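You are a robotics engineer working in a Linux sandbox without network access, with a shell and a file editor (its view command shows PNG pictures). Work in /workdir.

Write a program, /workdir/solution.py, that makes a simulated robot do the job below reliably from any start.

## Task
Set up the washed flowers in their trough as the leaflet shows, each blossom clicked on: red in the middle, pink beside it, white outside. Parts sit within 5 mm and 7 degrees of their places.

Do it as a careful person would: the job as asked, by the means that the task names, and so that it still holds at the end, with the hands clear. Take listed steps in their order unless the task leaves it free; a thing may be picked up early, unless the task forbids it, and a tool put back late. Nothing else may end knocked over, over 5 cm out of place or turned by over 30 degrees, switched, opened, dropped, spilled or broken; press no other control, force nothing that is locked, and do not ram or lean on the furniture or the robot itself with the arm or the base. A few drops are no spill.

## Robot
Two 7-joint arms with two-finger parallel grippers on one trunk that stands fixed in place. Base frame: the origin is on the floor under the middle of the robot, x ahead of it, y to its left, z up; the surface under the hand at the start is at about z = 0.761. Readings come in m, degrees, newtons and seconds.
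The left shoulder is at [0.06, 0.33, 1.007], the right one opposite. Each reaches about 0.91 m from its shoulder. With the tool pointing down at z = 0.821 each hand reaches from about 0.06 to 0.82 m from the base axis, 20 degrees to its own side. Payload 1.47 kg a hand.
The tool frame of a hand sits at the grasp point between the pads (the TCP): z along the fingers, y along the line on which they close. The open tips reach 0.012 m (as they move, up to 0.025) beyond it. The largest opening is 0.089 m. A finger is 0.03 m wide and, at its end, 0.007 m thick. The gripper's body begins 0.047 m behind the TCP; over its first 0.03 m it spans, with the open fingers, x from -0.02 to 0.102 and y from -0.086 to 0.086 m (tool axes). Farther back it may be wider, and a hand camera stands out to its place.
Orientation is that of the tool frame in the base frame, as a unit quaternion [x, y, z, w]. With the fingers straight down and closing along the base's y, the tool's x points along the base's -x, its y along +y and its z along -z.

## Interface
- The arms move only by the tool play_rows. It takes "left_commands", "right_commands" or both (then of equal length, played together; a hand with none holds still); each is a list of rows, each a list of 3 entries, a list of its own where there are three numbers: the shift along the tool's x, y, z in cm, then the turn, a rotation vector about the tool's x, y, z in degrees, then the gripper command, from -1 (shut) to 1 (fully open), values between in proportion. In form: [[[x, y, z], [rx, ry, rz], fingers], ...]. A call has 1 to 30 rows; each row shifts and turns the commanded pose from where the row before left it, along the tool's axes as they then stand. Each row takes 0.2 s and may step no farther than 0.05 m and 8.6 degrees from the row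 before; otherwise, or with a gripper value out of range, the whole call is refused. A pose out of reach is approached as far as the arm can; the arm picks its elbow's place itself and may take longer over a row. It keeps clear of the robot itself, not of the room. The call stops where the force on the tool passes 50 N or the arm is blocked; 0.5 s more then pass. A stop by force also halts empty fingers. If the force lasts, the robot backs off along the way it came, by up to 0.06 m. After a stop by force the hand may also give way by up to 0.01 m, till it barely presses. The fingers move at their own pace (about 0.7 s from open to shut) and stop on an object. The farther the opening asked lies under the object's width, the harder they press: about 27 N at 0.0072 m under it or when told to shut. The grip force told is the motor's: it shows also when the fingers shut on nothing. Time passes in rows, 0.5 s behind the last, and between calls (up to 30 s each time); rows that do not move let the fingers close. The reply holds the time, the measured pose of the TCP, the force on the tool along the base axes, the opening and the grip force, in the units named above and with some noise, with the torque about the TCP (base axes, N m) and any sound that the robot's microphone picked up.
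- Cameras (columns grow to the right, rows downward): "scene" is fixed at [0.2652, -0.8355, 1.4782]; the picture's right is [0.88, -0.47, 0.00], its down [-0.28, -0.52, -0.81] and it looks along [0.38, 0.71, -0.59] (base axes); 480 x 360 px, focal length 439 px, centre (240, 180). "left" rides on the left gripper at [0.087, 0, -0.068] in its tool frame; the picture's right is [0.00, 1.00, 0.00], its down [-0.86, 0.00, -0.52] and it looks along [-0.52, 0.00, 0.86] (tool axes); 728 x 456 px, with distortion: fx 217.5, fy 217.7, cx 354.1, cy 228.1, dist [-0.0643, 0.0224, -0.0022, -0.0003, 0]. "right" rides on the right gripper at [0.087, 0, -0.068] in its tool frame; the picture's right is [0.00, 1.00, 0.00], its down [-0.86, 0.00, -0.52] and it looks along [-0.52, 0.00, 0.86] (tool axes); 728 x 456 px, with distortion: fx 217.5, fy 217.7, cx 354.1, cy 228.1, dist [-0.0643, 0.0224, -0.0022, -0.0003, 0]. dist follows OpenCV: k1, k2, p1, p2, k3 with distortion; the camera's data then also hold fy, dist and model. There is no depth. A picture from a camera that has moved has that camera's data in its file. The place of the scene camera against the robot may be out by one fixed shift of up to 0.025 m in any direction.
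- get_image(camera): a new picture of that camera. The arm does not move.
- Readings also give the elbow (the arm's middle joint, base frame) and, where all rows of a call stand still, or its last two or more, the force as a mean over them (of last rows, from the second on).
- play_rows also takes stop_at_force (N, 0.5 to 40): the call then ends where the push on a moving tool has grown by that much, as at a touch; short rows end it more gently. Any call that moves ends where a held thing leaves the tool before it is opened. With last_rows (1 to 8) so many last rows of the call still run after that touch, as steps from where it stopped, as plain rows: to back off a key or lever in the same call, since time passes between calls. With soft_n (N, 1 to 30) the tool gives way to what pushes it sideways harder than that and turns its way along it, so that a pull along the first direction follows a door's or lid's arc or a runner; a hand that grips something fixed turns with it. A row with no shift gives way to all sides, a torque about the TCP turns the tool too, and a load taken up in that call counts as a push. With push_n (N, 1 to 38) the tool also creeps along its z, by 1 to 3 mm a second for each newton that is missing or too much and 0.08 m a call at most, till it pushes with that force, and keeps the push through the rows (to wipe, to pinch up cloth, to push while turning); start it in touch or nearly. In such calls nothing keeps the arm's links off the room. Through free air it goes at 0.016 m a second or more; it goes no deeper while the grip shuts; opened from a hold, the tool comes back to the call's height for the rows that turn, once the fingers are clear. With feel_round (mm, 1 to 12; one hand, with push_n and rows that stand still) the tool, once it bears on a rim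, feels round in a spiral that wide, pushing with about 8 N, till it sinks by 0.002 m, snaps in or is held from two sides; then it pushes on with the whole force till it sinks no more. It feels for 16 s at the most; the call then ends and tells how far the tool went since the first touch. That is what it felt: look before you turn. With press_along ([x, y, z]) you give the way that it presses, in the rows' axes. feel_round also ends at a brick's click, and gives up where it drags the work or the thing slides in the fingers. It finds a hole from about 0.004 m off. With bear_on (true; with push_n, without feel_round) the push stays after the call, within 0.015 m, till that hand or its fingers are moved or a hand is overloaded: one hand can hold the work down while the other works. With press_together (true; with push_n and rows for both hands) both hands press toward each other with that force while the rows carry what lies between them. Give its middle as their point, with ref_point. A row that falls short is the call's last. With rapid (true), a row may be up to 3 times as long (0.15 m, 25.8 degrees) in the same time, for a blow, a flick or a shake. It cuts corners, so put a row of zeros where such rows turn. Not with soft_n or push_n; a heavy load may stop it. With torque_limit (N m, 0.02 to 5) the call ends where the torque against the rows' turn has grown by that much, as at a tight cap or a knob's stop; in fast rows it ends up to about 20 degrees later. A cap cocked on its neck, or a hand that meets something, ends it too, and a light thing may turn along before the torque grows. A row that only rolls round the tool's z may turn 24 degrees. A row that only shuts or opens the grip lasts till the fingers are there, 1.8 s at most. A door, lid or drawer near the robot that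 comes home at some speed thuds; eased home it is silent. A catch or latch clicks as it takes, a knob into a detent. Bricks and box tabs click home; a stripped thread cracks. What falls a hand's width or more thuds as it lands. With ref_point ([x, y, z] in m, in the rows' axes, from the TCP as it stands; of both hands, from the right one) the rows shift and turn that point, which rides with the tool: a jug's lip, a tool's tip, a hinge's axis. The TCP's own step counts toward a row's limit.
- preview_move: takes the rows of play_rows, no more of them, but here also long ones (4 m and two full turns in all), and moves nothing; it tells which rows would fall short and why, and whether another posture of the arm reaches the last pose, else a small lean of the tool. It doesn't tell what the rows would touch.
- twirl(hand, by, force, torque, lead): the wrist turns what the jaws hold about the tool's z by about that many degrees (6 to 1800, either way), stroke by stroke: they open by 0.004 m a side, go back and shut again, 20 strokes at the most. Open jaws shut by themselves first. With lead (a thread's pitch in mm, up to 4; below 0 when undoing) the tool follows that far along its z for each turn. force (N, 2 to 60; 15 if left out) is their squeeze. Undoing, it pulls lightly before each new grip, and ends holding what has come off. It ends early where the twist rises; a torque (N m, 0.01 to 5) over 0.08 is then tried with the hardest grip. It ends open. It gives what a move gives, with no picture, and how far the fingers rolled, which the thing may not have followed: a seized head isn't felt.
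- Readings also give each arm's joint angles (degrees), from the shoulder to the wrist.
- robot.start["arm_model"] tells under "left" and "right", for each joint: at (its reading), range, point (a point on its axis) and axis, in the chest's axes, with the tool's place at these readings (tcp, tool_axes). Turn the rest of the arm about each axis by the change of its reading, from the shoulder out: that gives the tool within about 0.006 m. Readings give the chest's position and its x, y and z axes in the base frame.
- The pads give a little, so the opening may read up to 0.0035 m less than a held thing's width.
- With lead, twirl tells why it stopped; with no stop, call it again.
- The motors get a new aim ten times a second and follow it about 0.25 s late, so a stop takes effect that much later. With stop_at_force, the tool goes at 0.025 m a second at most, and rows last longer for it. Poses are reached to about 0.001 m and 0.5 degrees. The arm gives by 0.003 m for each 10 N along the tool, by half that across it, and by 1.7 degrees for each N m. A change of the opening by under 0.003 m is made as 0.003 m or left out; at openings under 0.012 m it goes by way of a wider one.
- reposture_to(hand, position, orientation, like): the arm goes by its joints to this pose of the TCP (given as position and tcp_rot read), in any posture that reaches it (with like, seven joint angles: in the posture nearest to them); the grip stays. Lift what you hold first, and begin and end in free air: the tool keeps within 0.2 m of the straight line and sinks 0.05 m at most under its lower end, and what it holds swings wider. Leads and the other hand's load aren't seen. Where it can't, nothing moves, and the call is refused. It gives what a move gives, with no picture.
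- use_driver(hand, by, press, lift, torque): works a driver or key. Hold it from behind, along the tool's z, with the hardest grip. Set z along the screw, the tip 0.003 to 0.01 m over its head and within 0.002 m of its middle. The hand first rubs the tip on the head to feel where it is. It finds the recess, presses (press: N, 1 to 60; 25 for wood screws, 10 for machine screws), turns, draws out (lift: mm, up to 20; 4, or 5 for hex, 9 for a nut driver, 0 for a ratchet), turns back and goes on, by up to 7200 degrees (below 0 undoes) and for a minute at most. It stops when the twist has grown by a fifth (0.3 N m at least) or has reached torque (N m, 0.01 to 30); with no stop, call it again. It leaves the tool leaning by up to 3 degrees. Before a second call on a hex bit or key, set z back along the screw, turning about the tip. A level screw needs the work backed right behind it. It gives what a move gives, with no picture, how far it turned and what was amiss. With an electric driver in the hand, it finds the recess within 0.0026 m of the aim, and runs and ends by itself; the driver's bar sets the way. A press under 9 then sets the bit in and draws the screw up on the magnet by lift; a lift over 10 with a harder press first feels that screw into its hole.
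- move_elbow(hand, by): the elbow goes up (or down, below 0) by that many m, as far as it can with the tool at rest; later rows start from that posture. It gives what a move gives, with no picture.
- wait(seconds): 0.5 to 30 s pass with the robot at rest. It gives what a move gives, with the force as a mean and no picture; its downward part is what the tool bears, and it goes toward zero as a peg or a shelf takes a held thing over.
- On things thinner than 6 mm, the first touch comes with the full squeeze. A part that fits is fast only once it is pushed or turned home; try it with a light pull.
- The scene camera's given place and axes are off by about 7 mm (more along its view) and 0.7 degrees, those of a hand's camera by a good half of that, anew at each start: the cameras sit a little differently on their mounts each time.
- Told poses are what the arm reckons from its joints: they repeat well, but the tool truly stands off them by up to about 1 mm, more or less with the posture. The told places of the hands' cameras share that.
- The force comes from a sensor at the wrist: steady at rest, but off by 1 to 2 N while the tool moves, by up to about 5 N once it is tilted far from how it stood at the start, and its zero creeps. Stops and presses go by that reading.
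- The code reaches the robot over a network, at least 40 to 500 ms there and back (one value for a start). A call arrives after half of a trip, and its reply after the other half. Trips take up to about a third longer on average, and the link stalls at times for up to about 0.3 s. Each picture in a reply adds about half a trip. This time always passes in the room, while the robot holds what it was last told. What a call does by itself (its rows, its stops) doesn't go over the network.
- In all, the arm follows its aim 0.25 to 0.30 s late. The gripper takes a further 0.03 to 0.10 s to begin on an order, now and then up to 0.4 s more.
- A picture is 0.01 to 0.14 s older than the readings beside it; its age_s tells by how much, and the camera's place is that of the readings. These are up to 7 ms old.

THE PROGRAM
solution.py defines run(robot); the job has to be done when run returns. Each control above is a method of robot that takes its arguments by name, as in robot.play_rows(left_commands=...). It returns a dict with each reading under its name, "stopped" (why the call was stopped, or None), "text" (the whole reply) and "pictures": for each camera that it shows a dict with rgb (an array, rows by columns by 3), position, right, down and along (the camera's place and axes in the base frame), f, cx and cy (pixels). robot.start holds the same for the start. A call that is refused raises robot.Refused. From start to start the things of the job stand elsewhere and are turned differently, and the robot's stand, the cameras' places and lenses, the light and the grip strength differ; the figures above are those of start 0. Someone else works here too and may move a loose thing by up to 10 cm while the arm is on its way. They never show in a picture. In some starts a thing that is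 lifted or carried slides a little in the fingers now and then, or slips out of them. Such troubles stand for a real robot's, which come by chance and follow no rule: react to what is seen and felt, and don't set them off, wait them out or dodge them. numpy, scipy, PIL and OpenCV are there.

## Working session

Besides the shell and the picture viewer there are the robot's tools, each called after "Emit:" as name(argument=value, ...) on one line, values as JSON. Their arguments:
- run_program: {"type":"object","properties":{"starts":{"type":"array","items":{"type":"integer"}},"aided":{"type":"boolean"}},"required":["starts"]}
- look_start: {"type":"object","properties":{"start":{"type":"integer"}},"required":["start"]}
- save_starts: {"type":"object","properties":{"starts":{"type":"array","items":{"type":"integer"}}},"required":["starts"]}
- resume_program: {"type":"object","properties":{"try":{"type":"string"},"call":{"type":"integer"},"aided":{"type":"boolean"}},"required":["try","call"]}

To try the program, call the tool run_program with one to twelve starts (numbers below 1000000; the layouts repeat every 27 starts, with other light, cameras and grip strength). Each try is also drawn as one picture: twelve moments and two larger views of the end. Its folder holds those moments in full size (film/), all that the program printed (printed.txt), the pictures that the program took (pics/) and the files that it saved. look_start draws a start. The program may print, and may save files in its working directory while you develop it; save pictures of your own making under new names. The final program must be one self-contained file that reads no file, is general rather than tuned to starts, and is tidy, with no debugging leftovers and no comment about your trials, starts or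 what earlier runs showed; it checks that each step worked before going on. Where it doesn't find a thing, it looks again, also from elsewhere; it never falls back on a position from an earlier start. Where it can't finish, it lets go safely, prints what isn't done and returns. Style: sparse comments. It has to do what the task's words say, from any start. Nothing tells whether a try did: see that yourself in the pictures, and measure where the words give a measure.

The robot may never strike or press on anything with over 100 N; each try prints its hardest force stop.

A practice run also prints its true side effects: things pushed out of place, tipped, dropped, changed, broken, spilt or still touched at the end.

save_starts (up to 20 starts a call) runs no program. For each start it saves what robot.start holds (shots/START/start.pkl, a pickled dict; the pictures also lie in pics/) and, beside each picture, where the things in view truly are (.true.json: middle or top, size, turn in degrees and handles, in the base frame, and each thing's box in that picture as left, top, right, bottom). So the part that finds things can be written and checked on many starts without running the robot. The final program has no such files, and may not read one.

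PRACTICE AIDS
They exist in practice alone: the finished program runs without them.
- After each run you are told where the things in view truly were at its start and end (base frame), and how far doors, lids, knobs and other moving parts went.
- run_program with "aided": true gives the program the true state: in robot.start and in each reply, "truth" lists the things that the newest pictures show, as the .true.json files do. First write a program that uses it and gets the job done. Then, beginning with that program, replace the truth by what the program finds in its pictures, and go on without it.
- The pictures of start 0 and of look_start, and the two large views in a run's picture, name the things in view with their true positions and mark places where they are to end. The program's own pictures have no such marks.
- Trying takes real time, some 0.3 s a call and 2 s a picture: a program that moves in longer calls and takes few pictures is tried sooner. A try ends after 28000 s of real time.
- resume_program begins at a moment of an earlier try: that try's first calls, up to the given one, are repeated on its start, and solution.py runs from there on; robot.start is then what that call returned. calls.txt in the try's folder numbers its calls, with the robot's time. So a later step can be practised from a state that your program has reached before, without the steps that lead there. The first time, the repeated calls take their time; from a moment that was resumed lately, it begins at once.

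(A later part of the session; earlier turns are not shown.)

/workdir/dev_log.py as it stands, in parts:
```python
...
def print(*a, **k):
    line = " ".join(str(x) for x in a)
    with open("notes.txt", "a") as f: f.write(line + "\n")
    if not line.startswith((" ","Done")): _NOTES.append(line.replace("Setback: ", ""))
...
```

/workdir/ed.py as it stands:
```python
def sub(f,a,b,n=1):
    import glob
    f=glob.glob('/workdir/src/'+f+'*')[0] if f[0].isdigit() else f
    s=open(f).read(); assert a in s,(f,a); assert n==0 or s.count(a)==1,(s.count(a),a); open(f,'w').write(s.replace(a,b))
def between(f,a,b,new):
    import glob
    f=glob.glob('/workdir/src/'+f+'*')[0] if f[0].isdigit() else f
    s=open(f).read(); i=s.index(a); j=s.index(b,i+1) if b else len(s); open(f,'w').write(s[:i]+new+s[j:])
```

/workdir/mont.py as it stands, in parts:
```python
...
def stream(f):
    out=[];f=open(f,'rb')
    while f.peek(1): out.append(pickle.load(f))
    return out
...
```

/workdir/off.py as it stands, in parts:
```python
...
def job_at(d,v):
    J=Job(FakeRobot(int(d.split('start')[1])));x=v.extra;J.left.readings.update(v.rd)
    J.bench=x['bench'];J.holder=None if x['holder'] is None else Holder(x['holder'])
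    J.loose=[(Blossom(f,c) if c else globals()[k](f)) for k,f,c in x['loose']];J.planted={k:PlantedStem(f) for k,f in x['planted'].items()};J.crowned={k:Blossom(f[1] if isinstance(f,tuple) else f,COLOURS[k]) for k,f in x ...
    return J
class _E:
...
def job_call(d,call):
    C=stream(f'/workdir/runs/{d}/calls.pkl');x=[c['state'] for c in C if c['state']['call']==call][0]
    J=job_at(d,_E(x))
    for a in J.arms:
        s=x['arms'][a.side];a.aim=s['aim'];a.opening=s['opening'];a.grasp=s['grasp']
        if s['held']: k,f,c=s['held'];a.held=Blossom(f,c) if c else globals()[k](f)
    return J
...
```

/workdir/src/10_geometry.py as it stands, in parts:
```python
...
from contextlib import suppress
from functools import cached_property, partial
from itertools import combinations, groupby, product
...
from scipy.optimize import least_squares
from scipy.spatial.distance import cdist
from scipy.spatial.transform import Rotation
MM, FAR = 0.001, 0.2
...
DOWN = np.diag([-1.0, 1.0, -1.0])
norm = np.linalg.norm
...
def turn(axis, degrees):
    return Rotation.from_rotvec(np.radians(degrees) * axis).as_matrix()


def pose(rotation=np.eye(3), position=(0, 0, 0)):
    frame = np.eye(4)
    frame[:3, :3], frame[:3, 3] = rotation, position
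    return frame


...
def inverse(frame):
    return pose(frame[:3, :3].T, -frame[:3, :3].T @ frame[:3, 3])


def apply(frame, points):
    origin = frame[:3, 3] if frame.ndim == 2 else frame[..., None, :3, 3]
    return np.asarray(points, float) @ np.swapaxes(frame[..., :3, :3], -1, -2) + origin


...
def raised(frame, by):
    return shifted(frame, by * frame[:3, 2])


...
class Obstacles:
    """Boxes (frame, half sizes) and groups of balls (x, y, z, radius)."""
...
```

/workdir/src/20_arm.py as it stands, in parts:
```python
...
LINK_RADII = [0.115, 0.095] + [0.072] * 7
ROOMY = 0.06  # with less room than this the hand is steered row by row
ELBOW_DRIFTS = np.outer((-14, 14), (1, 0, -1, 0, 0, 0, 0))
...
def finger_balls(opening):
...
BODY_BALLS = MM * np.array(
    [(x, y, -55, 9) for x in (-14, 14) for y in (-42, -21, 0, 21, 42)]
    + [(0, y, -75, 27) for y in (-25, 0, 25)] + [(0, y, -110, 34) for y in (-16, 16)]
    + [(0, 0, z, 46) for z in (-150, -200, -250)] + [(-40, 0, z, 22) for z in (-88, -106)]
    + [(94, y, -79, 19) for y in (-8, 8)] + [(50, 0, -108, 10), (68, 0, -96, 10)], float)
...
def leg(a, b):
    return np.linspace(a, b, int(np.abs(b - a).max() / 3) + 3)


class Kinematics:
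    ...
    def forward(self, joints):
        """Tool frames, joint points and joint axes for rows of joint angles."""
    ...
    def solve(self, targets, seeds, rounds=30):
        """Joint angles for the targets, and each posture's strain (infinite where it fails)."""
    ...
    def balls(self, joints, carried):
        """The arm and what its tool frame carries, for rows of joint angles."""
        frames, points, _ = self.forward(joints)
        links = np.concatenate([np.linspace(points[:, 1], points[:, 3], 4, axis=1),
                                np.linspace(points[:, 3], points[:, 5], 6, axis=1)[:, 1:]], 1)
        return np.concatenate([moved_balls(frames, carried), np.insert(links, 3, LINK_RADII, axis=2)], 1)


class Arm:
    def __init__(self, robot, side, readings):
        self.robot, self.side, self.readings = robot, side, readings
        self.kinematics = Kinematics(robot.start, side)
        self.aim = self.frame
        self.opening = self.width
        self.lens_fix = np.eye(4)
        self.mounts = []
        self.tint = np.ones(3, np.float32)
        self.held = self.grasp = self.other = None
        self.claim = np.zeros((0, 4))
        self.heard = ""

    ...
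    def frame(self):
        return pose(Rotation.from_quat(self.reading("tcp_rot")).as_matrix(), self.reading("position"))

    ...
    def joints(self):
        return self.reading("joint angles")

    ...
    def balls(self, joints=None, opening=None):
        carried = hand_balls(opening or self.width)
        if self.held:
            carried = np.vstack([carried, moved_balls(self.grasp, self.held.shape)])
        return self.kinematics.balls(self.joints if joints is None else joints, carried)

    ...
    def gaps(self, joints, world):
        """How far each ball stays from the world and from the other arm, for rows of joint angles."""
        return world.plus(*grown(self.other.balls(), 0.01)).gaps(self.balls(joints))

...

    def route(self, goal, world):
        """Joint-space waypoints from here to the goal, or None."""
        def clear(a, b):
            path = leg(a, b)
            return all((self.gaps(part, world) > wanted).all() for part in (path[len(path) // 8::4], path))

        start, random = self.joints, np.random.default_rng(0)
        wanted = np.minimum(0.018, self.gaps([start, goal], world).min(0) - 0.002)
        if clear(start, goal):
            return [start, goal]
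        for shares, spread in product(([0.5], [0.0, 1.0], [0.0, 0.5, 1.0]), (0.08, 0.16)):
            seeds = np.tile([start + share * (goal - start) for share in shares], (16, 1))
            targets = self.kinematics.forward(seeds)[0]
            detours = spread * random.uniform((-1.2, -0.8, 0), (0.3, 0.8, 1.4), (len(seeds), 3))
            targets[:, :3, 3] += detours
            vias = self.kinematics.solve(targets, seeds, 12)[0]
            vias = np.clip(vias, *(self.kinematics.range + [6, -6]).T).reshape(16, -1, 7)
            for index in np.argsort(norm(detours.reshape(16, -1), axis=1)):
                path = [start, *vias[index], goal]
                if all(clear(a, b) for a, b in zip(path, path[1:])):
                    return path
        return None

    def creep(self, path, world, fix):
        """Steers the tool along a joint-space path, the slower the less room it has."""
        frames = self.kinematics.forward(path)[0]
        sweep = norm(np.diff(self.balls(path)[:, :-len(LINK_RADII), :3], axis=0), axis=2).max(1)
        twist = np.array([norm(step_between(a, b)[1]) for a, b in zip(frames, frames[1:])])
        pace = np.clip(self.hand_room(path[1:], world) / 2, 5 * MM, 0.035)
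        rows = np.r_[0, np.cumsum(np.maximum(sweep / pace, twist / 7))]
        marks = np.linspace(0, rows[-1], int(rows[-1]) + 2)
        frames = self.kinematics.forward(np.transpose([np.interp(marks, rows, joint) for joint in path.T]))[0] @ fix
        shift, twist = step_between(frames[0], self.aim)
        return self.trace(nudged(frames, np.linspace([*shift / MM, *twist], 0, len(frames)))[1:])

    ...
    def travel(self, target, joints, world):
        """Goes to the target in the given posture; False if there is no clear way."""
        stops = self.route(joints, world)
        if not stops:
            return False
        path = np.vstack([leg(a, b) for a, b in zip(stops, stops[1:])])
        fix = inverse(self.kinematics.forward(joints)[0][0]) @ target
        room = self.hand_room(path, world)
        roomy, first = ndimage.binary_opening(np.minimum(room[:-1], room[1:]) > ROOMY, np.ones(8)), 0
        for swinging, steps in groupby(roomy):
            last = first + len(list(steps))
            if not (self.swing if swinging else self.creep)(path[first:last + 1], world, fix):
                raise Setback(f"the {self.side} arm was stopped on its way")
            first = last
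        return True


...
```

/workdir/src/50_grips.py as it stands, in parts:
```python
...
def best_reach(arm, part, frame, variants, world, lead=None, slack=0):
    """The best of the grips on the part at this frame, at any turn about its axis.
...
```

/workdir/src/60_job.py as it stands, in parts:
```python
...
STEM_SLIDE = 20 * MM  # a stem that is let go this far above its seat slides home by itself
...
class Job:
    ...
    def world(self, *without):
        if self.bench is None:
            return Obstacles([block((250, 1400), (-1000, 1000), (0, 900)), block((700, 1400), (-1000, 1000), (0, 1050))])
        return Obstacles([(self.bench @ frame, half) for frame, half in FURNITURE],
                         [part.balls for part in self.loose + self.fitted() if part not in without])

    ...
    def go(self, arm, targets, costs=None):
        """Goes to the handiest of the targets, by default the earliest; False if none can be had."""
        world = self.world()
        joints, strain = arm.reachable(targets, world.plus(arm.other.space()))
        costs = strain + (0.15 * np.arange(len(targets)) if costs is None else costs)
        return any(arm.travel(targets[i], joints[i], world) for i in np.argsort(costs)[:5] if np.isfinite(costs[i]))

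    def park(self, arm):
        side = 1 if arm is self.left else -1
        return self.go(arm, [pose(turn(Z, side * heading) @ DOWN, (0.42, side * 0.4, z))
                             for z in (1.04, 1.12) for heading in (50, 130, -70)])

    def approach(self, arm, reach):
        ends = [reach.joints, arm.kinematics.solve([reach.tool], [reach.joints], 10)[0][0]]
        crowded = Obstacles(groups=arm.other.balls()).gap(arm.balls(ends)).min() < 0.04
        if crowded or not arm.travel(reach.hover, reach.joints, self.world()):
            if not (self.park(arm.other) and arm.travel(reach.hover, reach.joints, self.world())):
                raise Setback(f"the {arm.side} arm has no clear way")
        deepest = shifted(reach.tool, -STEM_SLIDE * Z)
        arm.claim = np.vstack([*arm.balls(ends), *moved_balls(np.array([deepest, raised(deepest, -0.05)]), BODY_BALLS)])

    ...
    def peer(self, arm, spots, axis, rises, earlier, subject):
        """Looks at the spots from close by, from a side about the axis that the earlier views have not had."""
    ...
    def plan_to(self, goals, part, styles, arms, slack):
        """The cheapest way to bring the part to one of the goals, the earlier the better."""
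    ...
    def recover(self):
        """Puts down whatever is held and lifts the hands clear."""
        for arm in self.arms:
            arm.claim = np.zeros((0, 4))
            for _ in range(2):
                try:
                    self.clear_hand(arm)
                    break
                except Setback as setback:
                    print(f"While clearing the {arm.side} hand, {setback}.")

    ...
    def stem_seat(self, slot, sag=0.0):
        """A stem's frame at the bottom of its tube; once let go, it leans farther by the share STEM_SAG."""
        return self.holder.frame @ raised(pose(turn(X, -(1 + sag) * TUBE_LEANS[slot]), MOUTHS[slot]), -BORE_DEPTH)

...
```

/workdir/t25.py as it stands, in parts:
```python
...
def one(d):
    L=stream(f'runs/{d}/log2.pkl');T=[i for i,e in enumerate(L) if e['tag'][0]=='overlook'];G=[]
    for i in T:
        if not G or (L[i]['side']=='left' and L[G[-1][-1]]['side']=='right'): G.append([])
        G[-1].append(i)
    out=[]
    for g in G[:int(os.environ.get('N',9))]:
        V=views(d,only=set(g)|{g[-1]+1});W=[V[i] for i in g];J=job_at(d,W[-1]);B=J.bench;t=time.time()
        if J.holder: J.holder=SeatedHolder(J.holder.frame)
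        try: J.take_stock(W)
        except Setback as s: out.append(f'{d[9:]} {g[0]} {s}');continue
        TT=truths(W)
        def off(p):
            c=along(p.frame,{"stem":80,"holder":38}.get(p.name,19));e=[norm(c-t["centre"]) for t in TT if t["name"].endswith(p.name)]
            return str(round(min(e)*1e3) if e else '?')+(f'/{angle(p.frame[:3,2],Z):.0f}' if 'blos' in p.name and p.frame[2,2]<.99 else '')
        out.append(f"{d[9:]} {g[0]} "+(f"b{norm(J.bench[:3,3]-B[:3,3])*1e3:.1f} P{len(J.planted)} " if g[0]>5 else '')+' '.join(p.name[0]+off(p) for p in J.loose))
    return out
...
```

View /workdir/v/a.png

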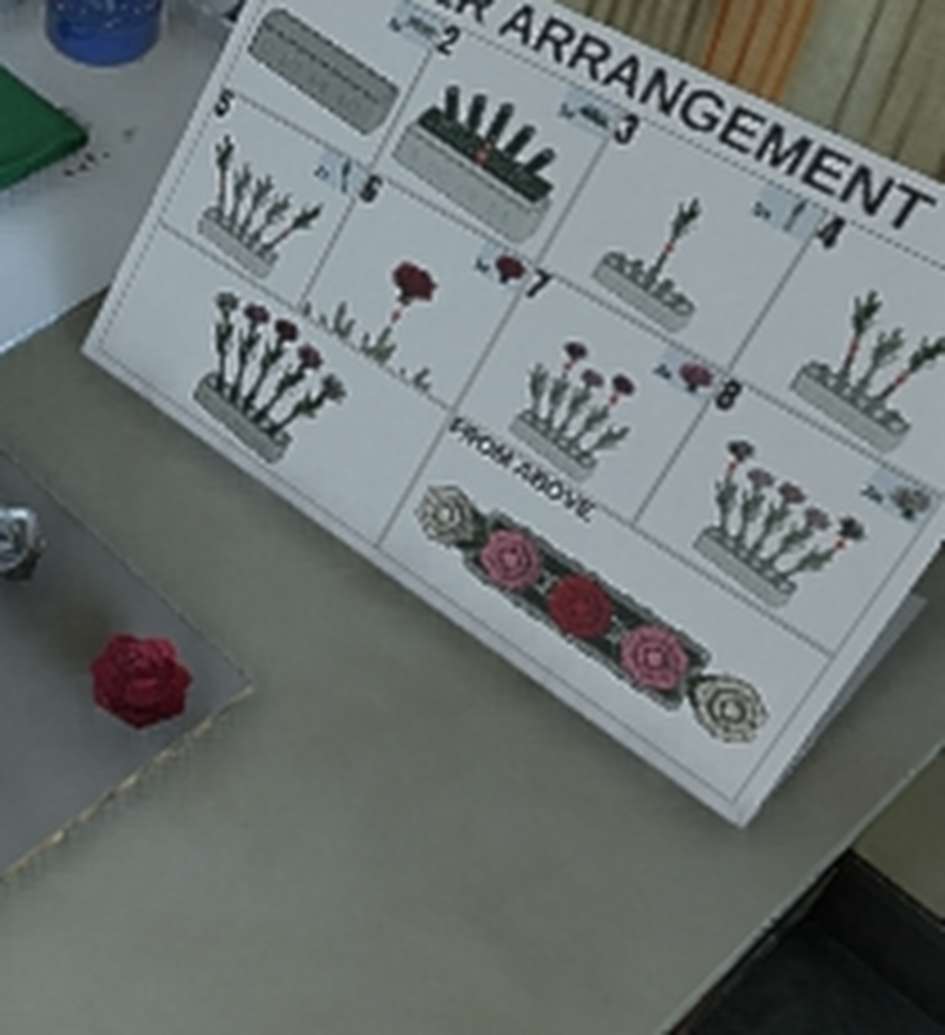

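```bash
cd /workdir && cat > t28.py <<'EOF'
import sys,glob,numpy as np
from mont import stream
for d in sorted(glob.glob('runs/'+sys.argv[1]+'*')):
    L=stream(d+'/log2.pkl');H=None;last=None;out=[]
    for i,e in enumerate(L):
        T=e['truth'] or []
        for t in T:
            if t['name']=='stem holder': H=np.array(t['centre'])
        if H is None or e['extra']['holder'] is None: continue
        for t in T:
            c=(np.array(t['centre'])-H)*1e3
            if t['name']=='leafy stem' and np.hypot(*c[:2])<8 and abs(c[2]-78)<3:
                if last is None or np.linalg.norm(c[:2]-last)>0.5:
                    out.append(f"{i}(p{len(e['extra']['planted'])}c{len(e['extra']['crowned'])}):{c[0]:.1f},{c[1]:.1f}");last=c[:2]
    print(d[5:],' '.join(out))
EOF
python t28.py 020; python t28.py 01
```

```text
020_start137 33(p0c0):0.0,0.0 44(p1c0):1.0,0.0 50(p2c0):0.0,0.0 63(p3c0):0.0,-1.0 64(p3c0):0.0,0.0 95(p4c0):-1.0,0.0 102(p5c1):1.0,1.0 107(p5c2):-1.0,0.0
020_start146 51(p0c0):0.0,0.0 68(p2c0):0.0,1.0 80(p3c0):1.0,0.0 85(p4c0):0.0,0.0 95(p5c0):1.0,0.0 97(p5c1):2.0,0.0 102(p5c2):2.0,1.0 107(p5c3):2.0,0.0 117(p5c4):2.0,1.0
020_start155 35(p0c0):-1.0,1.0 40(p1c0):-1.0,0.0 57(p2c0):0.0,-1.0 69(p3c0):0.0,0.0
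020_start157 36(p0c0):0.0,-1.0 49(p1c0):0.0,0.0 61(p2c0):1.0,0.0 66(p3c0):0.0,0.0 73(p3c0):-1.0,0.0 87(p4c0):0.0,0.0 111(p5c4):0.0,-1.0 114(p5c4):0.0,0.0
020_start159 33(p0c0):0.0,0.0 42(p1c0):1.0,0.0 49(p2c0):0.0,0.0 59(p3c0):1.0,-1.0 69(p4c0):0.0,0.0 79(p5c1):0.0,-1.0 81(p5c2):0.0,0.0 86(p5c3):0.0,-1.0 91(p5c4):0.0,0.0
020_start160 37(p0c0):0.0,0.0 81(p3c0):-1.0,0.0 96(p4c0):0.0,0.0 105(p5c1):0.0,-1.0
020_start163 51(p0c0):0.0,-1.0 58(p1c0):0.0,0.0 87(p4c0):-1.0,0.0 92(p5c0):0.0,0.0 94(p5c1):0.0,-1.0 99(p5c2):0.0,0.0 104(p5c3):0.0,-1.0 123(p5c4):0.0,0.0
020_start165 38(p0c0):0.0,-1.0 55(p2c0):1.0,-1.0 62(p3c0):0.0,-1.0 72(p4c0):1.0,0.0 78(p5c0):0.0,0.0 80(p5c1):0.0,-1.0 85(p5c2):-1.0,0.0 88(p5c2):0.0,0.0 90(p5c3):-1.0,-1.0 95(p5c4):0.0,0.0 98(p5c4):0.0,-1.0
020_start166 34(p0c0):0.0,-1.0 53(p2c0):0.0,1.0 58(p3c0):0.0,0.0 65(p3c0):1.0,0.0 70(p4c0):0.0,0.0 77(p4c0):1.0,0.0 99(p5c0):0.0,0.0 125(p5c4):-1.0,0.0
020_start167 33(p0c0):0.0,0.0 40(p1c0):-1.0,0.0 45(p2c0):0.0,0.0 72(p5c1):0.0,-1.0 82(p5c3):-1.0,0.0 87(p5c4):0.0,0.0
020_start168 36(p0c0):0.0,0.0 43(p1c0):1.0,0.0 94(p5c1):-1.0,-1.0 133(p5c2):0.0,0.0 144(p5c3):0.0,2.0
020_start178 33(p0c0):0.0,0.0 40(p1c0):0.0,-1.0 59(p3c0):0.0,0.0 69(p4c0):0.0,-1.0 74(p5c0):0.0,0.0 86(p5c3):-1.0,0.0
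013_start118 42(p0c0):0.0,0.0 49(p1c0):0.0,1.0 50(p1c0):0.0,0.0 102(p5c1):-1.0,1.0 112(p5c2):0.0,1.0 117(p5c2):-1.0,1.0 141(p5c4):-1.0,0.0
013_start119 114(p0c0):-1.0,0.0 115(p0c0):0.0,0.0 133(p2c0):0.0,-1.0 138(p3c0):0.0,0.0 179(p4c0):-1.0,0.0 210(p5c0):0.0,-1.0 212(p5c1):-1.0,0.0 217(p5c1):0.0,1.0 219(p5c2):-1.0,0.0 224(p5c2):0.0,1.0 226(p5c3):0.0,0.0
015_start110 33(p0c0):0.0,-1.0 38(p1c0):0.0,0.0
015_start119 41(p0c0):0.0,0.0 160(p5c1):1.0,0.0
015_start127 33(p0c0):0.0,0.0 51(p2c0):0.0,1.0 65(p3c0):0.0,0.0 76(p4c0):0.0,1.0 83(p4c0):1.0,0.0 88(p5c0):0.0,0.0 90(p5c1):0.0,-1.0 96(p5c2):0.0,0.0 101(p5c3):0.0,2.0 107(p5c4):0.0,-1.0
015_start128 35(p0c0):0.0,0.0 73(p2c0):0.0,1.0 81(p3c0):0.0,0.0 115(p5c1):1.0,0.0
015_start129 33(p0c0):0.0,0.0 40(p1c0):0.0,-1.0 45(p2c0):0.0,0.0 47(p2c0):1.0,0.0 57(p3c0):1.0,-1.0 69(p4c0):1.0,0.0 70(p4c0):-1.0,0.0 75(p5c0):0.0,0.0 77(p5c1):-1.0,0.0 99(p5c4):0.0,0.0
015_start130 36(p0c0):0.0,0.0 90(p5c2):0.0,1.0 93(p5c2):0.0,0.0 101(p5c3):-1.0,0.0 158(p5c3):-1.0,1.0
015_start132 35(p0c0):0.0,1.0 65(p3c0):0.0,0.0 75(p4c0):1.0,0.0 82(p5c1):0.0,1.0 85(p5c1):0.0,0.0 87(p5c2):1.0,0.0 114(p5c4):0.0,0.0
015_start133 34(p0c0):0.0,0.0 39(p1c0):-3.0,-4.0 40(p1c0):-6.0,-3.0 41(p1c0):-5.0,-4.0 43(p1c0):0.0,0.0 93(p4c0):0.0,1.0 98(p5c0):0.0,0.0 100(p5c1):1.0,0.0 105(p5c2):1.0,-1.0 110(p5c3):1.0,0.0
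015_start136 33(p0c0):0.0,0.0
015_start151 34(p0c0):0.0,0.0 51(p2c0):-1.0,0.0 55(p3c0):0.0,0.0 62(p3c0):-1.0,0.0 67(p4c0):0.0,0.0 81(p5c1):1.0,0.0 104(p5c2):0.0,1.0 109(p5c3):0.0,0.0 114(p5c3):1.0,1.0
019_start132 37(p0c0):0.0,0.0 55(p2c0):1.0,0.0 67(p3c0):0.0,0.0 80(p4c0):0.0,1.0 87(p5c1):1.0,1.0 92(p5c1):1.0,0.0 120(p5c3):0.0,0.0
```

```bash
cd /workdir && cat t26.py; cat cl.py; python cl.py 020_start168 700 730; python cl.py 020_start160 386 400; python cl.py 020_start163 905 930
```

```text
from off import *
def show(J,p,t): print(p.arm.side,p.aside,round(p.cost,1),'slack',p.slack,'tilt',round(angle(p.pick.grip[:3,2],-Z)),'tip',apply(p.pick.grip,(0,0,tip_reach(p.part.size)))*1e3,'lean',round(angle(p.pick.tool[:3,2],-Z)),round(angle(p.put.tool[:3,2],-Z)),'put tilt',round(angle((p.put.tool@inverse(p.pick.grip))[:3,2],Z)),'gap',round(J.world(p.part).gap(moved_balls(p.pick.tool,finger_balls(p.part.opening)))*1e3,1),round(time.time()-t,1),'s')
for d,g,name,slot in(('015_start132',range(114,129),'white blossom',4),('015_start132',range(165,180),'white blossom',4),('015_start110',range(67,82),'stem',4)):
    V=views(d,only=set(g));W=[V[i] for i in g];J=job_at(d,W[-1]);J.take_stock(W)
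    for sb in(0,2):
        J.setbacks=sb;t=time.time()
        goal=raised(J.stem_seat(slot),STEM_SLIDE) if name=='stem' else raised(J.planted[slot].frame,.15)
        try: show(J,J.choose([p for p in J.loose if p.name==name],goal),t)
        except Setback as s: print(s)
from off import *
d=sys.argv[1];t0,t1=map(float,sys.argv[2:4]);f=lambda x:np.round(x).astype(int).tolist()
for c in stream(f'runs/{d}/calls.pkl'):
    s=c['state'];t=s['readings']['clock']
    if t0<=t<=t1 and c['name']!='get_image':
        a=c['args'];h=a.get('hand') or ('left' if 'left_commands' in a else 'right');r=c.get('reply')
        if r: print(s['call']+1,r['clock'],c['name'][:4],h[0],'at',f(apply(inverse(s['bench']),r[h+'_position'])*1e3),'F',f(r[h+'_contact_force']),r[h+'_width'],(f(r[h+'_joint angles']),f(a['like'])) if 'like' in a else '',str(r['stopped'])[:60] if r['stopped'] else '',r.get('heard',''))
        else: print('REF',h[0],f(a['like']))
356 703.5 play r at [0, -171, 76] F [0, 1, 0] 0.0595   
358 707.0 play r at [7, -140, 38] F [0, 0, -1] 0.0595   
359 708.4 play r at [7, -141, 39] F [0, 1, 2] 0.0354   
360 710.6 play r at [7, -141, 108] F [0, 1, -1] 0.0354   
361 711.9 play l at [-233, 331, 263] F [0, 0, 0] 0.0136   
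362 719.4 play r at [-200, -124, 81] F [0, 1, 0] 0.0354   
363 724.0 play r at [-117, -115, 68] F [0, 1, -1] 0.0354   
364 727.0 play r at [-117, -114, 40] F [0, 0, 0] 0.0354  stopped in row 11 (right hand): the force on the tool change 
365 728.2 play r at [-117, -114, 40] F [0, 1, -1] 0.0595   
366 730.0 play r at [-140, -91, 78] F [0, 1, -1] 0.0595   
367 732.4 play r at [-112, -207, 130] F [0, 1, -1] 0.0595   
180 394.0 play r at [-26, 33, 291] F [0, 0, 0] 0.0176   
181 396.6 repo r at [-164, -372, 266] F [0, 0, 0] 0.0176 ([-10, -22, 0, 126, 0, 76, -141], [-10, -22, -1, 126, 0, 75, -141])  
182 397.9 play l at [-68, -40, 106] F [0, -1, 0] 0.013   
183 400.6 play l at [-91, -77, 230] F [0, -1, 0] 0.013   
378 908.5 play l at [-3, -70, 219] F [0, 0, 0] 0.0605   
379 910.4 play l at [-13, -87, 265] F [0, 0, 0] 0.0605   
380 916.3 play l at [-12, -87, 265] F [0, 0, 0] 0.0305   
381 934.2 play l at [-12, -87, 265] F [0, 0, 0] 0.0132   
```

```bash
cd /workdir && cat > t29.py <<'EOF'
from off import *
def names(arm):
    n=len(finger_balls(.02));L=['finger']*n+['body']*len(BODY_BALLS)
    if arm.held: L+=['held']*len(arm.held.shape)
    return L+['link%d'%i for i in range(9)]
def diag(arm,goal,world):
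    N=names(arm);print(' start',arm.joints.round(),'goal',goal.round())
    for nm,w in(('world',world),('other',Obstacles())):
        f=(lambda j:w.gaps(arm.balls(j))) if nm=='world' else (lambda j:arm.gaps(j,w))
        g=f(leg(arm.joints,goal));print('  ',nm,[(N[r.argmin()][0]+str(round(r.min()*1e3))) for r in g[::max(1,len(g)//14)]])
old=Arm.route
def route(s,goal,world):
    t=time.time();r=old(s,goal,world);print('route',None if r is None else len(r),round(time.time()-t,1))
    if r is None: diag(s,goal,world)
    return r
Arm.route=route
Arm.travel=lambda s,t,j,w: s.route(j,w) is not None
if __name__=='__main__':
    J=job_call('020_start168',361);a=J.right;p=a.held
    put=best_reach(a,p,raised(J.planted[1].frame,.15),[(0,inverse(a.grasp))],J.world(),p.lead);print(put.cost)
    a.route(put.joints,J.world())
    J=job_call('020_start163',380);a=J.left
    p=min([p for p in J.loose if p.name=='white blossom'],key=lambda p:p.frame[0,3])
    Job.look=lambda *a:None
    try: J.peer(a,apply(p.frame,p.marks),p.frame[:3,2],p.rises,[],p)
    except Setback as s: print(s)
    J=job_call('020_start160',179);a=J.right
    p=min([p for p in J.loose if p.name=='stem'],key=lambda p:norm(apply(inverse(J.bench),p.frame[:3,3])-[-.211,.246,0]))
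    plan=J.plan_to([raised(J.stem_seat(3),STEM_SLIDE)],p,p.styles,[a],1)
    a.route(plan.pick.joints,J.world()); print(J.park(J.left))
EOF
python t29.py
```

```text
0.5542173489986908
route None 0.3
 start [ 11.  26.   4. 104.  54.  41.  80.] goal [ 30.  38.   7.  64.  12.  56. 137.]
   world ['h7', 'h-6', 'h-16', 'h-24', 'h-19', 'f-15', 'h-22', 'h-24', 'h-19', 'f-12', 'h-18', 'h-23', 'h-16', 'f-12', 'h-7', 'f-5', 'h-4', 'h1', 'h5', 'h9', 'h17']
   other ['f200', 'f200', 'f200', 'f200', 'f200', 'f200', 'f200', 'f200', 'f200', 'f200', 'f200', 'f200', 'f200', 'f200', 'f200', 'f200', 'f200', 'f200', 'f200', 'f200', 'f200']
route None 0.5
 start [  27.   23.   16.   79.  -27.   87. -100.] goal [120.  42. -45. 120. -57.  45.  62.]
   world ['f25', 'f7', 'f21', 'f26', 'f45', 'f65', 'b58', 'b46', 'f44', 'f34', 'f27', 'f24', 'f29', 'f34']
   other ['l15', 'l-9', 'l-33', 'l-55', 'l-75', 'l-98', 'l-121', 'l-129', 'l-113', 'l-90', 'l-65', 'l-40', 'l-16', 'l4']
route None 0.5
 start [  27.   23.   16.   79.  -27.   87. -100.] goal [108.  41. -29. 128. -98.  54. 139.]
   world ['f25', 'f8', 'f0', 'f10', 'f9', 'f20', 'f33', 'f50', 'b61', 'f47', 'f34', 'f26', 'f11', 'f4', 'f5', 'f4', 'f14']
   other ['l15', 'l-5', 'l-26', 'l-46', 'l-66', 'l-83', 'l-98', 'l-117', 'l-127', 'l-120', 'l-103', 'l-83', 'l-63', 'l-43', 'l-23', 'l-4', 'l15']
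route None 0.5
 start [  27.   23.   16.   79.  -27.   87. -100.] goal [107.  51. -26. 104. -59.  65. 106.]
   world ['f25', 'f9', 'f23', 'f25', 'f42', 'f63', 'b64', 'f50', 'f32', 'f16', 'f12', 'f10', 'f7', 'f17', 'f34']
   other ['l15', 'l-7', 'l-30', 'l-52', 'l-72', 'l-98', 'l-127', 'l-150', 'l-122', 'l-94', 'l-65', 'l-38', 'l-14', 'l6', 'l13']
route None 0.5
 start [  27.   23.   16.   79.  -27.   87. -100.] goal [110.  52. -29. 110. -69.  60. 132.]
   world ['f25', 'f8', 'f15', 'f16', 'f30', 'f46', 'f66', 'f53', 'f38', 'f25', 'f9', 'f6', 'f-2', 'f-4', 'f3', 'f18']
   other ['l15', 'l-6', 'l-28', 'l-49', 'l-68', 'l-87', 'l-114', 'l-139', 'l-139', 'l-114', 'l-88', 'l-62', 'l-37', 'l-16', 'l7', 'l30']
route None 0.5
 start [  27.   23.   16.   79.  -27.   87. -100.] goal [122.  43. -45. 126. -78.  41. 100.]
   world ['f25', 'f8', 'f5', 'f12', 'f19', 'f33', 'f49', 'b53', 'b40', 'b35', 'f36', 'f26', 'f18', 'f16', 'f10', 'f11', 'f15', 'f29']
   other ['l15', 'l-5', 'l-26', 'l-47', 'l-66', 'l-82', 'l-101', 'l-121', 'l-131', 'l-121', 'l-103', 'l-82', 'l-62', 'l-41', 'l-21', 'l-2', 'l16', 'l31']
route None 0.3
 start [ 51.  31.  24.  97. -77.  93.  72.] goal [ -10.  -22.   -1.  127.   -0.   75. -141.]
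   world ['f59', 'b44', 'b20', 'b11', 'b25', 'b60', 'b93', 'b129', 'b165', 'f200', 'f200', 'f200', 'f200', 'f200', 'f200']
   other ['l15', 'l-3', 'l-16', 'b-31', 'b-55', 'b-54', 'l-35', 'b-31', 'b-7', 'b25', 'b67', 'b114', 'b161', 'f200', 'f200']
route None 0.3
 start [ 51.  31.  24.  97. -77.  93.  72.] goal [-11. -22.  -0. 126.  -0.  75. -61.]
   world ['f59', 'f43', 'b32', 'b30', 'b41', 'b70', 'b105', 'b135', 'b166', 'b193', 'f200', 'f200', 'f200', 'f200', 'f200', 'f200']
   other ['l15', 'l-2', 'l-13', 'b-31', 'b-53', 'b-62', 'l-38', 'b-31', 'b-21', 'b5', 'b41', 'b83', 'b127', 'b172', 'f200', 'f200']
route None 0.3
 start [ 51.  31.  24.  97. -77.  93.  72.] goal [-11. -22.  -0. 126.  -0.  75.  99.]
   world ['f59', 'f36', 'f44', 'f48', 'f76', 'f110', 'f153', 'f190', 'f200', 'f200', 'f200', 'f200', 'f200', 'f200']
   other ['l15', 'l-4', 'b-35', 'b-39', 'b-57', 'b-44', 'l-29', 'b-23', 'b8', 'b50', 'b99', 'b149', 'l198', 'f200']
route None 0.3
 start [ 51.  31.  24.  97. -77.  93.  72.] goal [ -10.  -21.   -1.  112.   -0.   88. -141.]
   world ['f59', 'f41', 'b27', 'b27', 'b41', 'b74', 'b113', 'b150', 'b188', 'f200', 'f200', 'f200', 'f200', 'f200', 'f200']
   other ['l15', 'l-9', 'l-27', 'l-45', 'l-60', 'l-60', 'l-59', 'b-50', 'b-28', 'b18', 'b70', 'b121', 'b172', 'f200', 'f200']
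route None 0.3
 start [ 51.  31.  24.  97. -77.  93.  72.] goal [-11. -21.  -0. 112.  -0.  88. -61.]
   world ['f59', 'f38', 'b41', 'b48', 'b64', 'b94', 'b130', 'b167', 'b185', 'b198', 'f200', 'f200', 'f200', 'f200', 'f200', 'f200']
   other ['l15', 'l-7', 'l-23', 'l-43', 'l-57', 'l-61', 'l-63', 'b-52', 'b-44', 'b-8', 'b39', 'b87', 'b136', 'l183', 'b199', 'f200']
route None 0.4
 start [  27.   23.   16.   79.  -27.   87. -100.] goal [ 125.   42.  -51.  132. -125.   33. -117.]
   world ['f25', 'f7', 'f-5', 'f1', 'f12', 'f9', 'f26', 'f47', 'f70', 'f58', 'f38', 'f25', 'f21', 'f8', 'f0', 'f14', 'f27', 'f32']
   other ['l15', 'l-6', 'l-27', 'l-48', 'l-67', 'l-84', 'l-99', 'l-117', 'l-125', 'l-118', 'l-101', 'l-82', 'l-63', 'l-43', 'l-25', 'l-11', 'l4', 'l17']
route None 0.4
 start [  27.   23.   16.   79.  -27.   87. -100.] goal [ 114.   41.  -35.  131. -117.   52. -115.]
   world ['f25', 'f7', 'f-6', 'f-3', 'f14', 'f12', 'f27', 'f46', 'f67', 'f46', 'f29', 'f25', 'f12', 'f0', 'f12', 'f23', 'f30']
   other ['l15', 'l-6', 'l-28', 'l-49', 'l-69', 'l-86', 'l-103', 'l-121', 'l-125', 'l-113', 'l-94', 'l-73', 'l-53', 'l-32', 'l-12', 'l7', 'l26']
route None 0.4
 start [  27.   23.   16.   79.  -27.   87. -100.] goal [ 115.   48.  -40.  110.  -64.   44. -154.]
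   world ['f25', 'f9', 'f7', 'f21', 'f28', 'f47', 'f69', 'f51', 'f35', 'f25', 'f8', 'f-5', 'f-8', 'f11', 'f22', 'f34']
   other ['l15', 'l-5', 'l-26', 'l-47', 'l-65', 'l-84', 'l-109', 'l-133', 'l-144', 'l-122', 'l-98', 'l-74', 'l-51', 'l-28', 'l-5', 'l16']
route None 0.5
 start [  27.   23.   16.   79.  -27.   87. -100.] goal [ 96.  54. -11. 108. -84.  78. 135.]
   world ['f25', 'f8', 'f9', 'f13', 'f20', 'f29', 'f46', 'b49', 'b38', 'b33', 'b22', 'f18', 'f4', 'f-7', 'f-10', 'f5', 'f23']
   other ['l15', 'l-5', 'l-26', 'l-46', 'l-66', 'l-83', 'l-105', 'l-127', 'l-134', 'l-117', 'l-94', 'l-80', 'l-63', 'l-43', 'l-21', 'l1', 'l21']
route None 0.5
 start [  27.   23.   16.   79.  -27.   87. -100.] goal [ 98.  37. -11. 126. -90.  71.  98.]
   world ['f25', 'f12', 'f9', 'f21', 'f25', 'f36', 'f47', 'f62', 'b54', 'b46', 'b46', 'b53', 'f48', 'f41', 'f40', 'f35', 'f43']
   other ['l15', 'l-3', 'l-22', 'l-40', 'l-57', 'l-73', 'l-93', 'l-110', 'l-118', 'l-120', 'l-110', 'l-94', 'l-75', 'l-56', 'l-37', 'l-18', 'l1']
route None 0.4
 start [  27.   23.   16.   79.  -27.   87. -100.] goal [ 101.   44.  -18.  121. -102.   63. -137.]
   world ['f25', 'f15', 'f6', 'f-2', 'f-3', 'f5', 'f16', 'f19', 'f20', 'f28', 'f37', 'f48', 'f61', 'f62', 'f49', 'f38', 'f29', 'f26', 'f19', 'f7', 'f-1', 'f-8', 'f3', 'f17', 'f14', 'f20', 'f29']
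   other ['l15', 'l3', 'l-9', 'l-22', 'l-34', 'l-47', 'l-58', 'l-70', 'l-80', 'l-89', 'l-102', 'l-116', 'l-128', 'l-135', 'l-133', 'l-123', 'l-111', 'l-98', 'l-85', 'l-71', 'l-58', 'l-45', 'l-32', 'l-19', 'l-6', 'l5', 'l17']
route None 0.5
 start [  27.   23.   16.   79.  -27.   87. -100.] goal [116.  43. -38. 119. -66.  54.  59.]
   world ['f25', 'f11', 'f7', 'f19', 'f24', 'f38', 'f51', 'b66', 'b50', 'b39', 'b35', 'b39', 'f40', 'f32', 'f27', 'f25', 'f28', 'f31', 'f38']
   other ['l15', 'l-3', 'l-22', 'l-40', 'l-57', 'l-72', 'l-89', 'l-109', 'l-126', 'l-133', 'l-121', 'l-103', 'l-84', 'l-64', 'l-45', 'l-26', 'l-7', 'l11', 'l29']
route None 0.5
 start [  27.   23.   16.   79.  -27.   87. -100.] goal [ 99.  53. -15. 105. -73.  76. 104.]
   world ['f25', 'f8', 'f19', 'f20', 'f34', 'f53', 'b50', 'b35', 'b30', 'f29', 'f18', 'f7', 'f2', 'f13']
   other ['l15', 'l-8', 'l-31', 'l-54', 'l-74', 'l-99', 'l-127', 'l-142', 'l-118', 'l-89', 'l-68', 'l-46', 'l-21', 'l4']
route None 0.4
 start [  27.   23.   16.   79.  -27.   87. -100.] goal [ 121.   43.  -47.  120.  -85.   36. -112.]
   world ['f25', 'f9', 'f1', 'f16', 'f15', 'f28', 'f47', 'f68', 'f55', 'f42', 'f33', 'f22', 'f11', 'f4', 'f8', 'f26', 'f42']
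   other ['l15', 'l-5', 'l-25', 'l-45', 'l-64', 'l-80', 'l-100', 'l-120', 'l-133', 'l-125', 'l-106', 'l-86', 'l-65', 'l-44', 'l-24', 'l-5', 'l10']
route None 0.4
 start [  27.   23.   16.   79.  -27.   87. -100.] goal [ 117.   54.  -40.  107.  -64.   49. -138.]
   world ['f25', 'f7', 'f7', 'f20', 'f30', 'f47', 'f61', 'f40', 'f23', 'f14', 'f-5', 'f-16', 'f-4', 'f7', 'f16', 'f29']
   other ['l15', 'l-7', 'l-29', 'l-50', 'l-70', 'l-91', 'l-118', 'l-144', 'l-133', 'l-107', 'l-81', 'l-55', 'l-30', 'l-5', 'l16', 'l16']
route None 0.5
 start [  27.   23.   16.   79.  -27.   87. -100.] goal [ 106.   38.  -26.  133. -105.   63.   83.]
   world ['f25', 'f7', 'f-2', 'f11', 'f9', 'f16', 'f25', 'f40', 'b26', 'b15', 'b12', 'b25', 'f40', 'f31', 'f22', 'f19']
   other ['l15', 'l-6', 'l-28', 'l-48', 'l-68', 'l-86', 'l-100', 'l-114', 'l-119', 'l-110', 'l-93', 'l-74', 'l-54', 'l-34', 'l-15', 'l4']
route None 0.5
 start [  27.   23.   16.   79.  -27.   87. -100.] goal [ 94.  53.  -9. 112. -88.  83. 105.]
   world ['f25', 'f5', 'f13', 'f16', 'f21', 'f36', 'b33', 'b12', 'b0', 'b2', 'f18', 'f6', 'f-1', 'f-2', 'f20']
   other ['l15', 'l-8', 'l-33', 'l-56', 'l-78', 'l-98', 'l-123', 'l-133', 'l-114', 'l-88', 'l-73', 'l-52', 'l-29', 'l-5', 'l17']
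route None 0.5
 start [  27.   23.   16.   79.  -27.   87. -100.] goal [115.  43. -35. 124. -81.  58.  61.]
   world ['f25', 'f6', 'f13', 'f17', 'f32', 'f49', 'b39', 'b22', 'b21', 'b32', 'f34', 'f25', 'f22', 'f25']
   other ['l15', 'l-10', 'l-35', 'l-59', 'l-79', 'l-104', 'l-127', 'l-129', 'l-107', 'l-81', 'l-55', 'l-30', 'l-5', 'l19']
route None 0.4
 start [  27.   23.   16.   79.  -27.   87. -100.] goal [124.  42. -50. 121. -63.  46.   2.]
   world ['f25', 'f10', 'f5', 'f17', 'f26', 'f41', 'f55', 'b65', 'b49', 'b39', 'b38', 'f42', 'f38', 'f30', 'f26', 'f28', 'f35', 'f45']
   other ['l15', 'l-4', 'l-23', 'l-42', 'l-59', 'l-75', 'l-93', 'l-112', 'l-127', 'l-127', 'l-113', 'l-95', 'l-76', 'l-56', 'l-37', 'l-21', 'l-6', 'l9']
route None 0.5
 start [  27.   23.   16.   79.  -27.   87. -100.] goal [ 93.  45.  -5. 125. -99.  80. 143.]
   world ['f25', 'f8', 'f3', 'f17', 'f21', 'f27', 'f40', 'b53', 'b42', 'b37', 'b38', 'f37', 'f26', 'f15', 'f11', 'f19', 'f35']
   other ['l15', 'l-5', 'l-26', 'l-46', 'l-66', 'l-84', 'l-99', 'l-120', 'l-133', 'l-124', 'l-104', 'l-83', 'l-61', 'l-45', 'l-29', 'l-13', 'l5']
route None 0.4
 start [  27.   23.   16.   79.  -27.   87. -100.] goal [107.  44. -27. 110. -65.  67.  34.]
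   world ['f25', 'f11', 'f12', 'f23', 'f35', 'f50', 'f67', 'b57', 'b44', 'b40', 'b46', 'f42', 'f34', 'f32', 'f37', 'f42']
   other ['l15', 'l-5', 'l-25', 'l-44', 'l-62', 'l-81', 'l-105', 'l-128', 'l-139', 'l-123', 'l-100', 'l-76', 'l-53', 'l-30', 'l-7', 'l15']
route None 0.5
 start [  27.   23.   16.   79.  -27.   87. -100.] goal [100.  55. -15. 103. -72.  81.  82.]
   world ['f25', 'f8', 'f13', 'f18', 'f29', 'f43', 'b53', 'b31', 'b15', 'b12', 'b21', 'f19', 'f10', 'f8', 'f7', 'f19']
   other ['l15', 'l-6', 'l-27', 'l-48', 'l-67', 'l-86', 'l-112', 'l-135', 'l-134', 'l-110', 'l-87', 'l-69', 'l-48', 'l-25', 'l-2', 'l22']
route None 0.5
 start [  27.   23.   16.   79.  -27.   87. -100.] goal [ 85.  73.   4.  79. -82. 104. 119.]
   world ['f25', 'f6', 'f11', 'f10', 'f17', 'f31', 'f50', 'b36', 'b26', 'b6', 'b5', 'f-1', 'f-9', 'f-17', 'f-2']
   other ['l15', 'l-6', 'l-27', 'l-47', 'l-69', 'l-93', 'l-114', 'l-126', 'l-116', 'l-105', 'l-92', 'l-74', 'l-52', 'l-30', 'l-7']
route None 0.5
 start [  27.   23.   16.   79.  -27.   87. -100.] goal [ 95.  55.  -4.  99. -75.  89.  82.]
   world ['f25', 'f11', 'f16', 'f24', 'f36', 'f50', 'b62', 'b42', 'b29', 'b28', 'b38', 'f31', 'f25', 'f24', 'f32', 'f49']
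   other ['l15', 'l-5', 'l-26', 'l-46', 'l-65', 'l-85', 'l-111', 'l-136', 'l-137', 'l-113', 'l-91', 'l-74', 'l-54', 'l-31', 'l-8', 'l11']
route None 0.4
 start [  27.   23.   16.   79.  -27.   87. -100.] goal [131.  58. -51. 110. -40.  55.  21.]
   world ['f25', 'f5', 'f21', 'f43', 'f69', 'b49', 'b33', 'f30', 'f14', 'f10', 'f7', 'f16', 'f30', 'f48', 'f71']
   other ['l15', 'l-12', 'l-40', 'l-65', 'l-92', 'l-126', 'l-146', 'l-113', 'l-80', 'l-48', 'l-17', 'l11', 'l8', 'l9', 'l13']
the left camera has no clear view
route 3 0.0
route None 0.3
 start [  53.   26.    8.  121. -102.   67.  -46.] goal [ -10.  -22.   -1.  126.   -0.   75. -141.]
   world ['b18', 'f3', 'f-14', 'f-1', 'f4', 'b35', 'b62', 'b92', 'b122', 'l125', 'l125', 'l125', 'l125', 'l125', 'l125', 'l125', 'l125', 'l125']
   other ['l-3', 'l-33', 'l-60', 'l-77', 'l-78', 'b-70', 'b-83', 'b-81', 'b-41', 'b-1', 'b39', 'b60', 'b81', 'b102', 'b123', 'b144', 'b164', 'b185']
route None 0.3
 start [  53.   26.    8.  121. -102.   67.  -46.] goal [-11. -22.  -0. 126.  -0.  75. -61.]
   world ['b18', 'f3', 'f-12', 'f-3', 'f4', 'b31', 'b60', 'b77', 'b95', 'b116', 'l125', 'l125', 'l125', 'l125', 'l125', 'l125', 'l125', 'l125', 'l118']
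   other ['l-3', 'l-32', 'l-59', 'l-76', 'l-79', 'b-70', 'b-86', 'b-87', 'b-49', 'b-10', 'b29', 'b51', 'b68', 'b86', 'b106', 'b127', 'b149', 'b171', 'b192']
route None 0.3
 start [  53.   26.    8.  121. -102.   67.  -46.] goal [-11. -22.  -0. 126.  -0.  75.  99.]
   world ['b18', 'f-1', 'f-20', 'f3', 'b10', 'b-13', 'b23', 'b71', 'b124', 'l125', 'l125', 'l125', 'l125', 'l125', 'b111', 'b89', 'b75']
   other ['l-3', 'l-34', 'l-62', 'l-79', 'l-76', 'b-78', 'b-91', 'b-66', 'b-24', 'b18', 'b59', 'b99', 'b138', 'b153', 'b170', 'b189', 'f200']
route None 0.3
 start [  53.   26.    8.  121. -102.   67.  -46.] goal [ -10.  -21.   -1.  112.   -0.   88. -141.]
   world ['b18', 'f-3', 'f-13', 'f-6', 'f0', 'b36', 'b71', 'b106', 'l125', 'l125', 'l125', 'l125', 'l125', 'l125', 'l125', 'l125', 'l125', 'l125']
   other ['l-3', 'l-36', 'l-68', 'l-90', 'l-91', 'b-84', 'b-76', 'b-66', 'b-25', 'b18', 'b61', 'b86', 'b110', 'b132', 'b154', 'b178', 'f200', 'f200']
route None 0.3
 start [  53.   26.    8.  121. -102.   67.  -46.] goal [-11. -21.  -0. 112.  -0.  88. -61.]
   world ['b18', 'f-2', 'f-11', 'f-6', 'b-2', 'b33', 'b46', 'b68', 'b94', 'b121', 'l125', 'l125', 'l125', 'l125', 'l125', 'l125', 'l125', 'l125', 'l118']
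   other ['l-3', 'l-35', 'l-67', 'l-89', 'l-92', 'b-85', 'b-74', 'b-72', 'b-34', 'b8', 'b50', 'b80', 'b103', 'b126', 'b146', 'b167', 'b187', 'f200', 'f200']
False
```

```bash
cd /workdir && rm -rf src_015 && cp -r src src_020 && cat > e.py <<'EOF'
from ed import *
between('20','    def route(','    def creep(','''    def route(self, goal, world):
        """Joint-space waypoints from here to the goal, or None: the shortest clear way over scattered stops."""
        @cache
        def clear(a, b):
            path = leg(stops[a], stops[b])
            return all((self.gaps(part, world) > wanted).all() for part in (path[len(path) // 8::4], path))

        stops, random = np.array([self.joints, goal]), np.random.default_rng(0)
        wanted = np.minimum(0.018, self.gaps(stops, world).min(0) - 0.002)
        if clear(0, 1):
            return stops
        seeds = np.tile(np.linspace(*stops, 3), (50, 1))
        targets = self.kinematics.forward(seeds)[0]
        targets[:, :3, 3] += np.linspace(0.04, 0.24, 150)[:, None] * random.uniform((-1.2, -0.8, -0.3), (0.3, 0.8, 1.4), (150, 3))
        detours = np.clip(self.kinematics.solve(targets, seeds, 12)[0], *(self.kinematics.range + [6, -6]).T)
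        stops = np.vstack([stops, detours[(self.gaps(detours, world) > wanted).all(1)]])
        places = self.kinematics.forward(stops)[0][:, :3, 3]
        lengths = cdist(places, places) + cdist(stops, stops) * MM + 0.1
        for _ in range(400):
            onward, way = dijkstra(lengths, indices=1, return_predecessors=True)[1], [0]
            while way[-1] in range(len(stops)) and way[-1] != 1:
                way.append(onward[way[-1]])
            if way[-1] != 1:
                break
            barred = next((pair for pair in zip(way, way[1:]) if not clear(*pair)), None)
            if not barred:
                return stops[way]
            lengths[barred] = lengths[barred[::-1]] = np.inf
        return None

''')
sub('20','''        if not stops:
''','''        if stops is None:
''')
sub('10','from functools import cached_property, partial','from functools import cache, cached_property, partial')
sub('10','from scipy.spatial.distance','from scipy.sparse.csgraph import dijkstra\nfrom scipy.spatial.distance')
EOF
python e.py; python --version; sed -i 's/    if r is None: diag(s,goal,world)//' t29.py; python t29.py 2>&1 | tail -50
```

```text
Python 3.13.15
0.5542173489986908
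route 4 1.4
route None 0.9
route None 1.9
route None 1.1
route None 1.7
route None 1.6
route None 2.0
route None 1.5
route None 1.3
route None 1.9
route None 1.5
route None 0.9
route None 1.2
route None 0.7
route None 2.2
route None 1.8
route None 1.1
route None 1.3
route None 1.4
route None 1.0
route None 0.9
route None 1.6
route None 2.2
route None 1.8
route None 0.8
route None 2.7
route None 0.9
route None 1.6
route None 1.1
route None 1.7
route None 1.0
the left camera has no clear view
route 3 0.1
route None 1.5
route None 1.4
route None 1.6
route None 1.5
route None 1.4
False
```

```bash
cd /workdir && cat > e.py <<'EOF'
from ed import *
sub('20','''            onward, way = dijkstra(lengths, indices=1, return_predecessors=True)[1], [0]
            while way[-1] in range(len(stops)) and way[-1] != 1:
                way.append(onward[way[-1]])
            if way[-1] != 1:
                break
''','''            onward, way = dijkstra(lengths, indices=1, return_predecessors=True)[1], [0]
            if onward[0] < 0:
                break
            while way[-1] != 1:
                way.append(onward[way[-1]])
''')
between('60','    def park(','    def approach(','''    def park(self, arm, insist=True):
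        """Takes the arm aside; if the other one bars its way and is not at work, that one goes first."""
        side = 1 if arm is self.left else -1
        spots = [pose(turn(Z, side * heading) @ DOWN, (0.42, side * 0.4, z)) for z in (1.04, 1.12) for heading in (50, 130, -70)]
        return self.go(arm, spots) or (insist and not len(arm.other.claim) and self.park(arm.other, False)
                                       and self.go(arm, spots))

''')
sub('60','''    def approach(self, arm, reach):
''','''    def approach(self, arm, reach):
        arm.claim = NO_BALLS
''')
sub('60','arm.claim = np.zeros((0, 4))','arm.claim = NO_BALLS')
sub('20','self.claim = np.zeros((0, 4))','self.claim = NO_BALLS',0)
sub('20','ROOMY = 0.06 ','NO_BALLS = np.zeros((0, 4))\nROOMY = 0.06 ')
EOF
python e.py; cat > t30.py <<'EOF'
from off import *
import re
src=open('src_020/20_arm.py').read();i=src.index('    def route(');j=src.index('    def creep(')
exec('class Old:\n'+src[i:j]);
import random as R;R.seed(1)
res=[]
for d in sorted(glob.glob('runs/020*'))[:8]:
    d=d[5:];L=stream(f'runs/{d}/log2.pkl')
    for k in range(20,len(L)-1,3):
        a,b=L[k],L[k+1];s=b['side']
        if a['extra']['arms'][s]['held'] or b['extra']['arms'][s]['held']: continue
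        J=job_at(d,_E(a['extra']) if 0 else type('E',(),dict(extra=a['extra'],rd=a['readings'])));arm=getattr(J,s)
        J.left.readings[arm.other.side+'_joint angles']=b['readings'][arm.other.side+'_joint angles']
        g=np.array(b['readings'][s+'_joint angles']);w=J.world();row=[]
        for f in(Old.route,Arm.route):
            t=time.time();r=f(arm,g,w);t=time.time()-t
            if r is None: row+=[0,0,t];continue
            P=arm.kinematics.forward(np.vstack([leg(x,y) for x,y in zip(r,r[1:])]))[0][:,:3,3];row+=[len(r),norm(np.diff(P,axis=0),axis=1).sum(),t]
        res.append(row)
res=np.array(res);print(len(res),[np.bincount(res[:,i].astype(int)) for i in(0,3)]);ok=(res[:,0]>2)&(res[:,3]>0);print(res[ok].mean(0),res[ok].max(0))
EOF
python t30.py
```

```text
213 [array([  1,   0, 139,  56,  16,   1]), array([  1,   0, 139,  63,  10])]
[3.25 0.34 0.18 3.14 0.3  0.34] [5.   0.84 1.52 4.   0.82 2.2 ]
```

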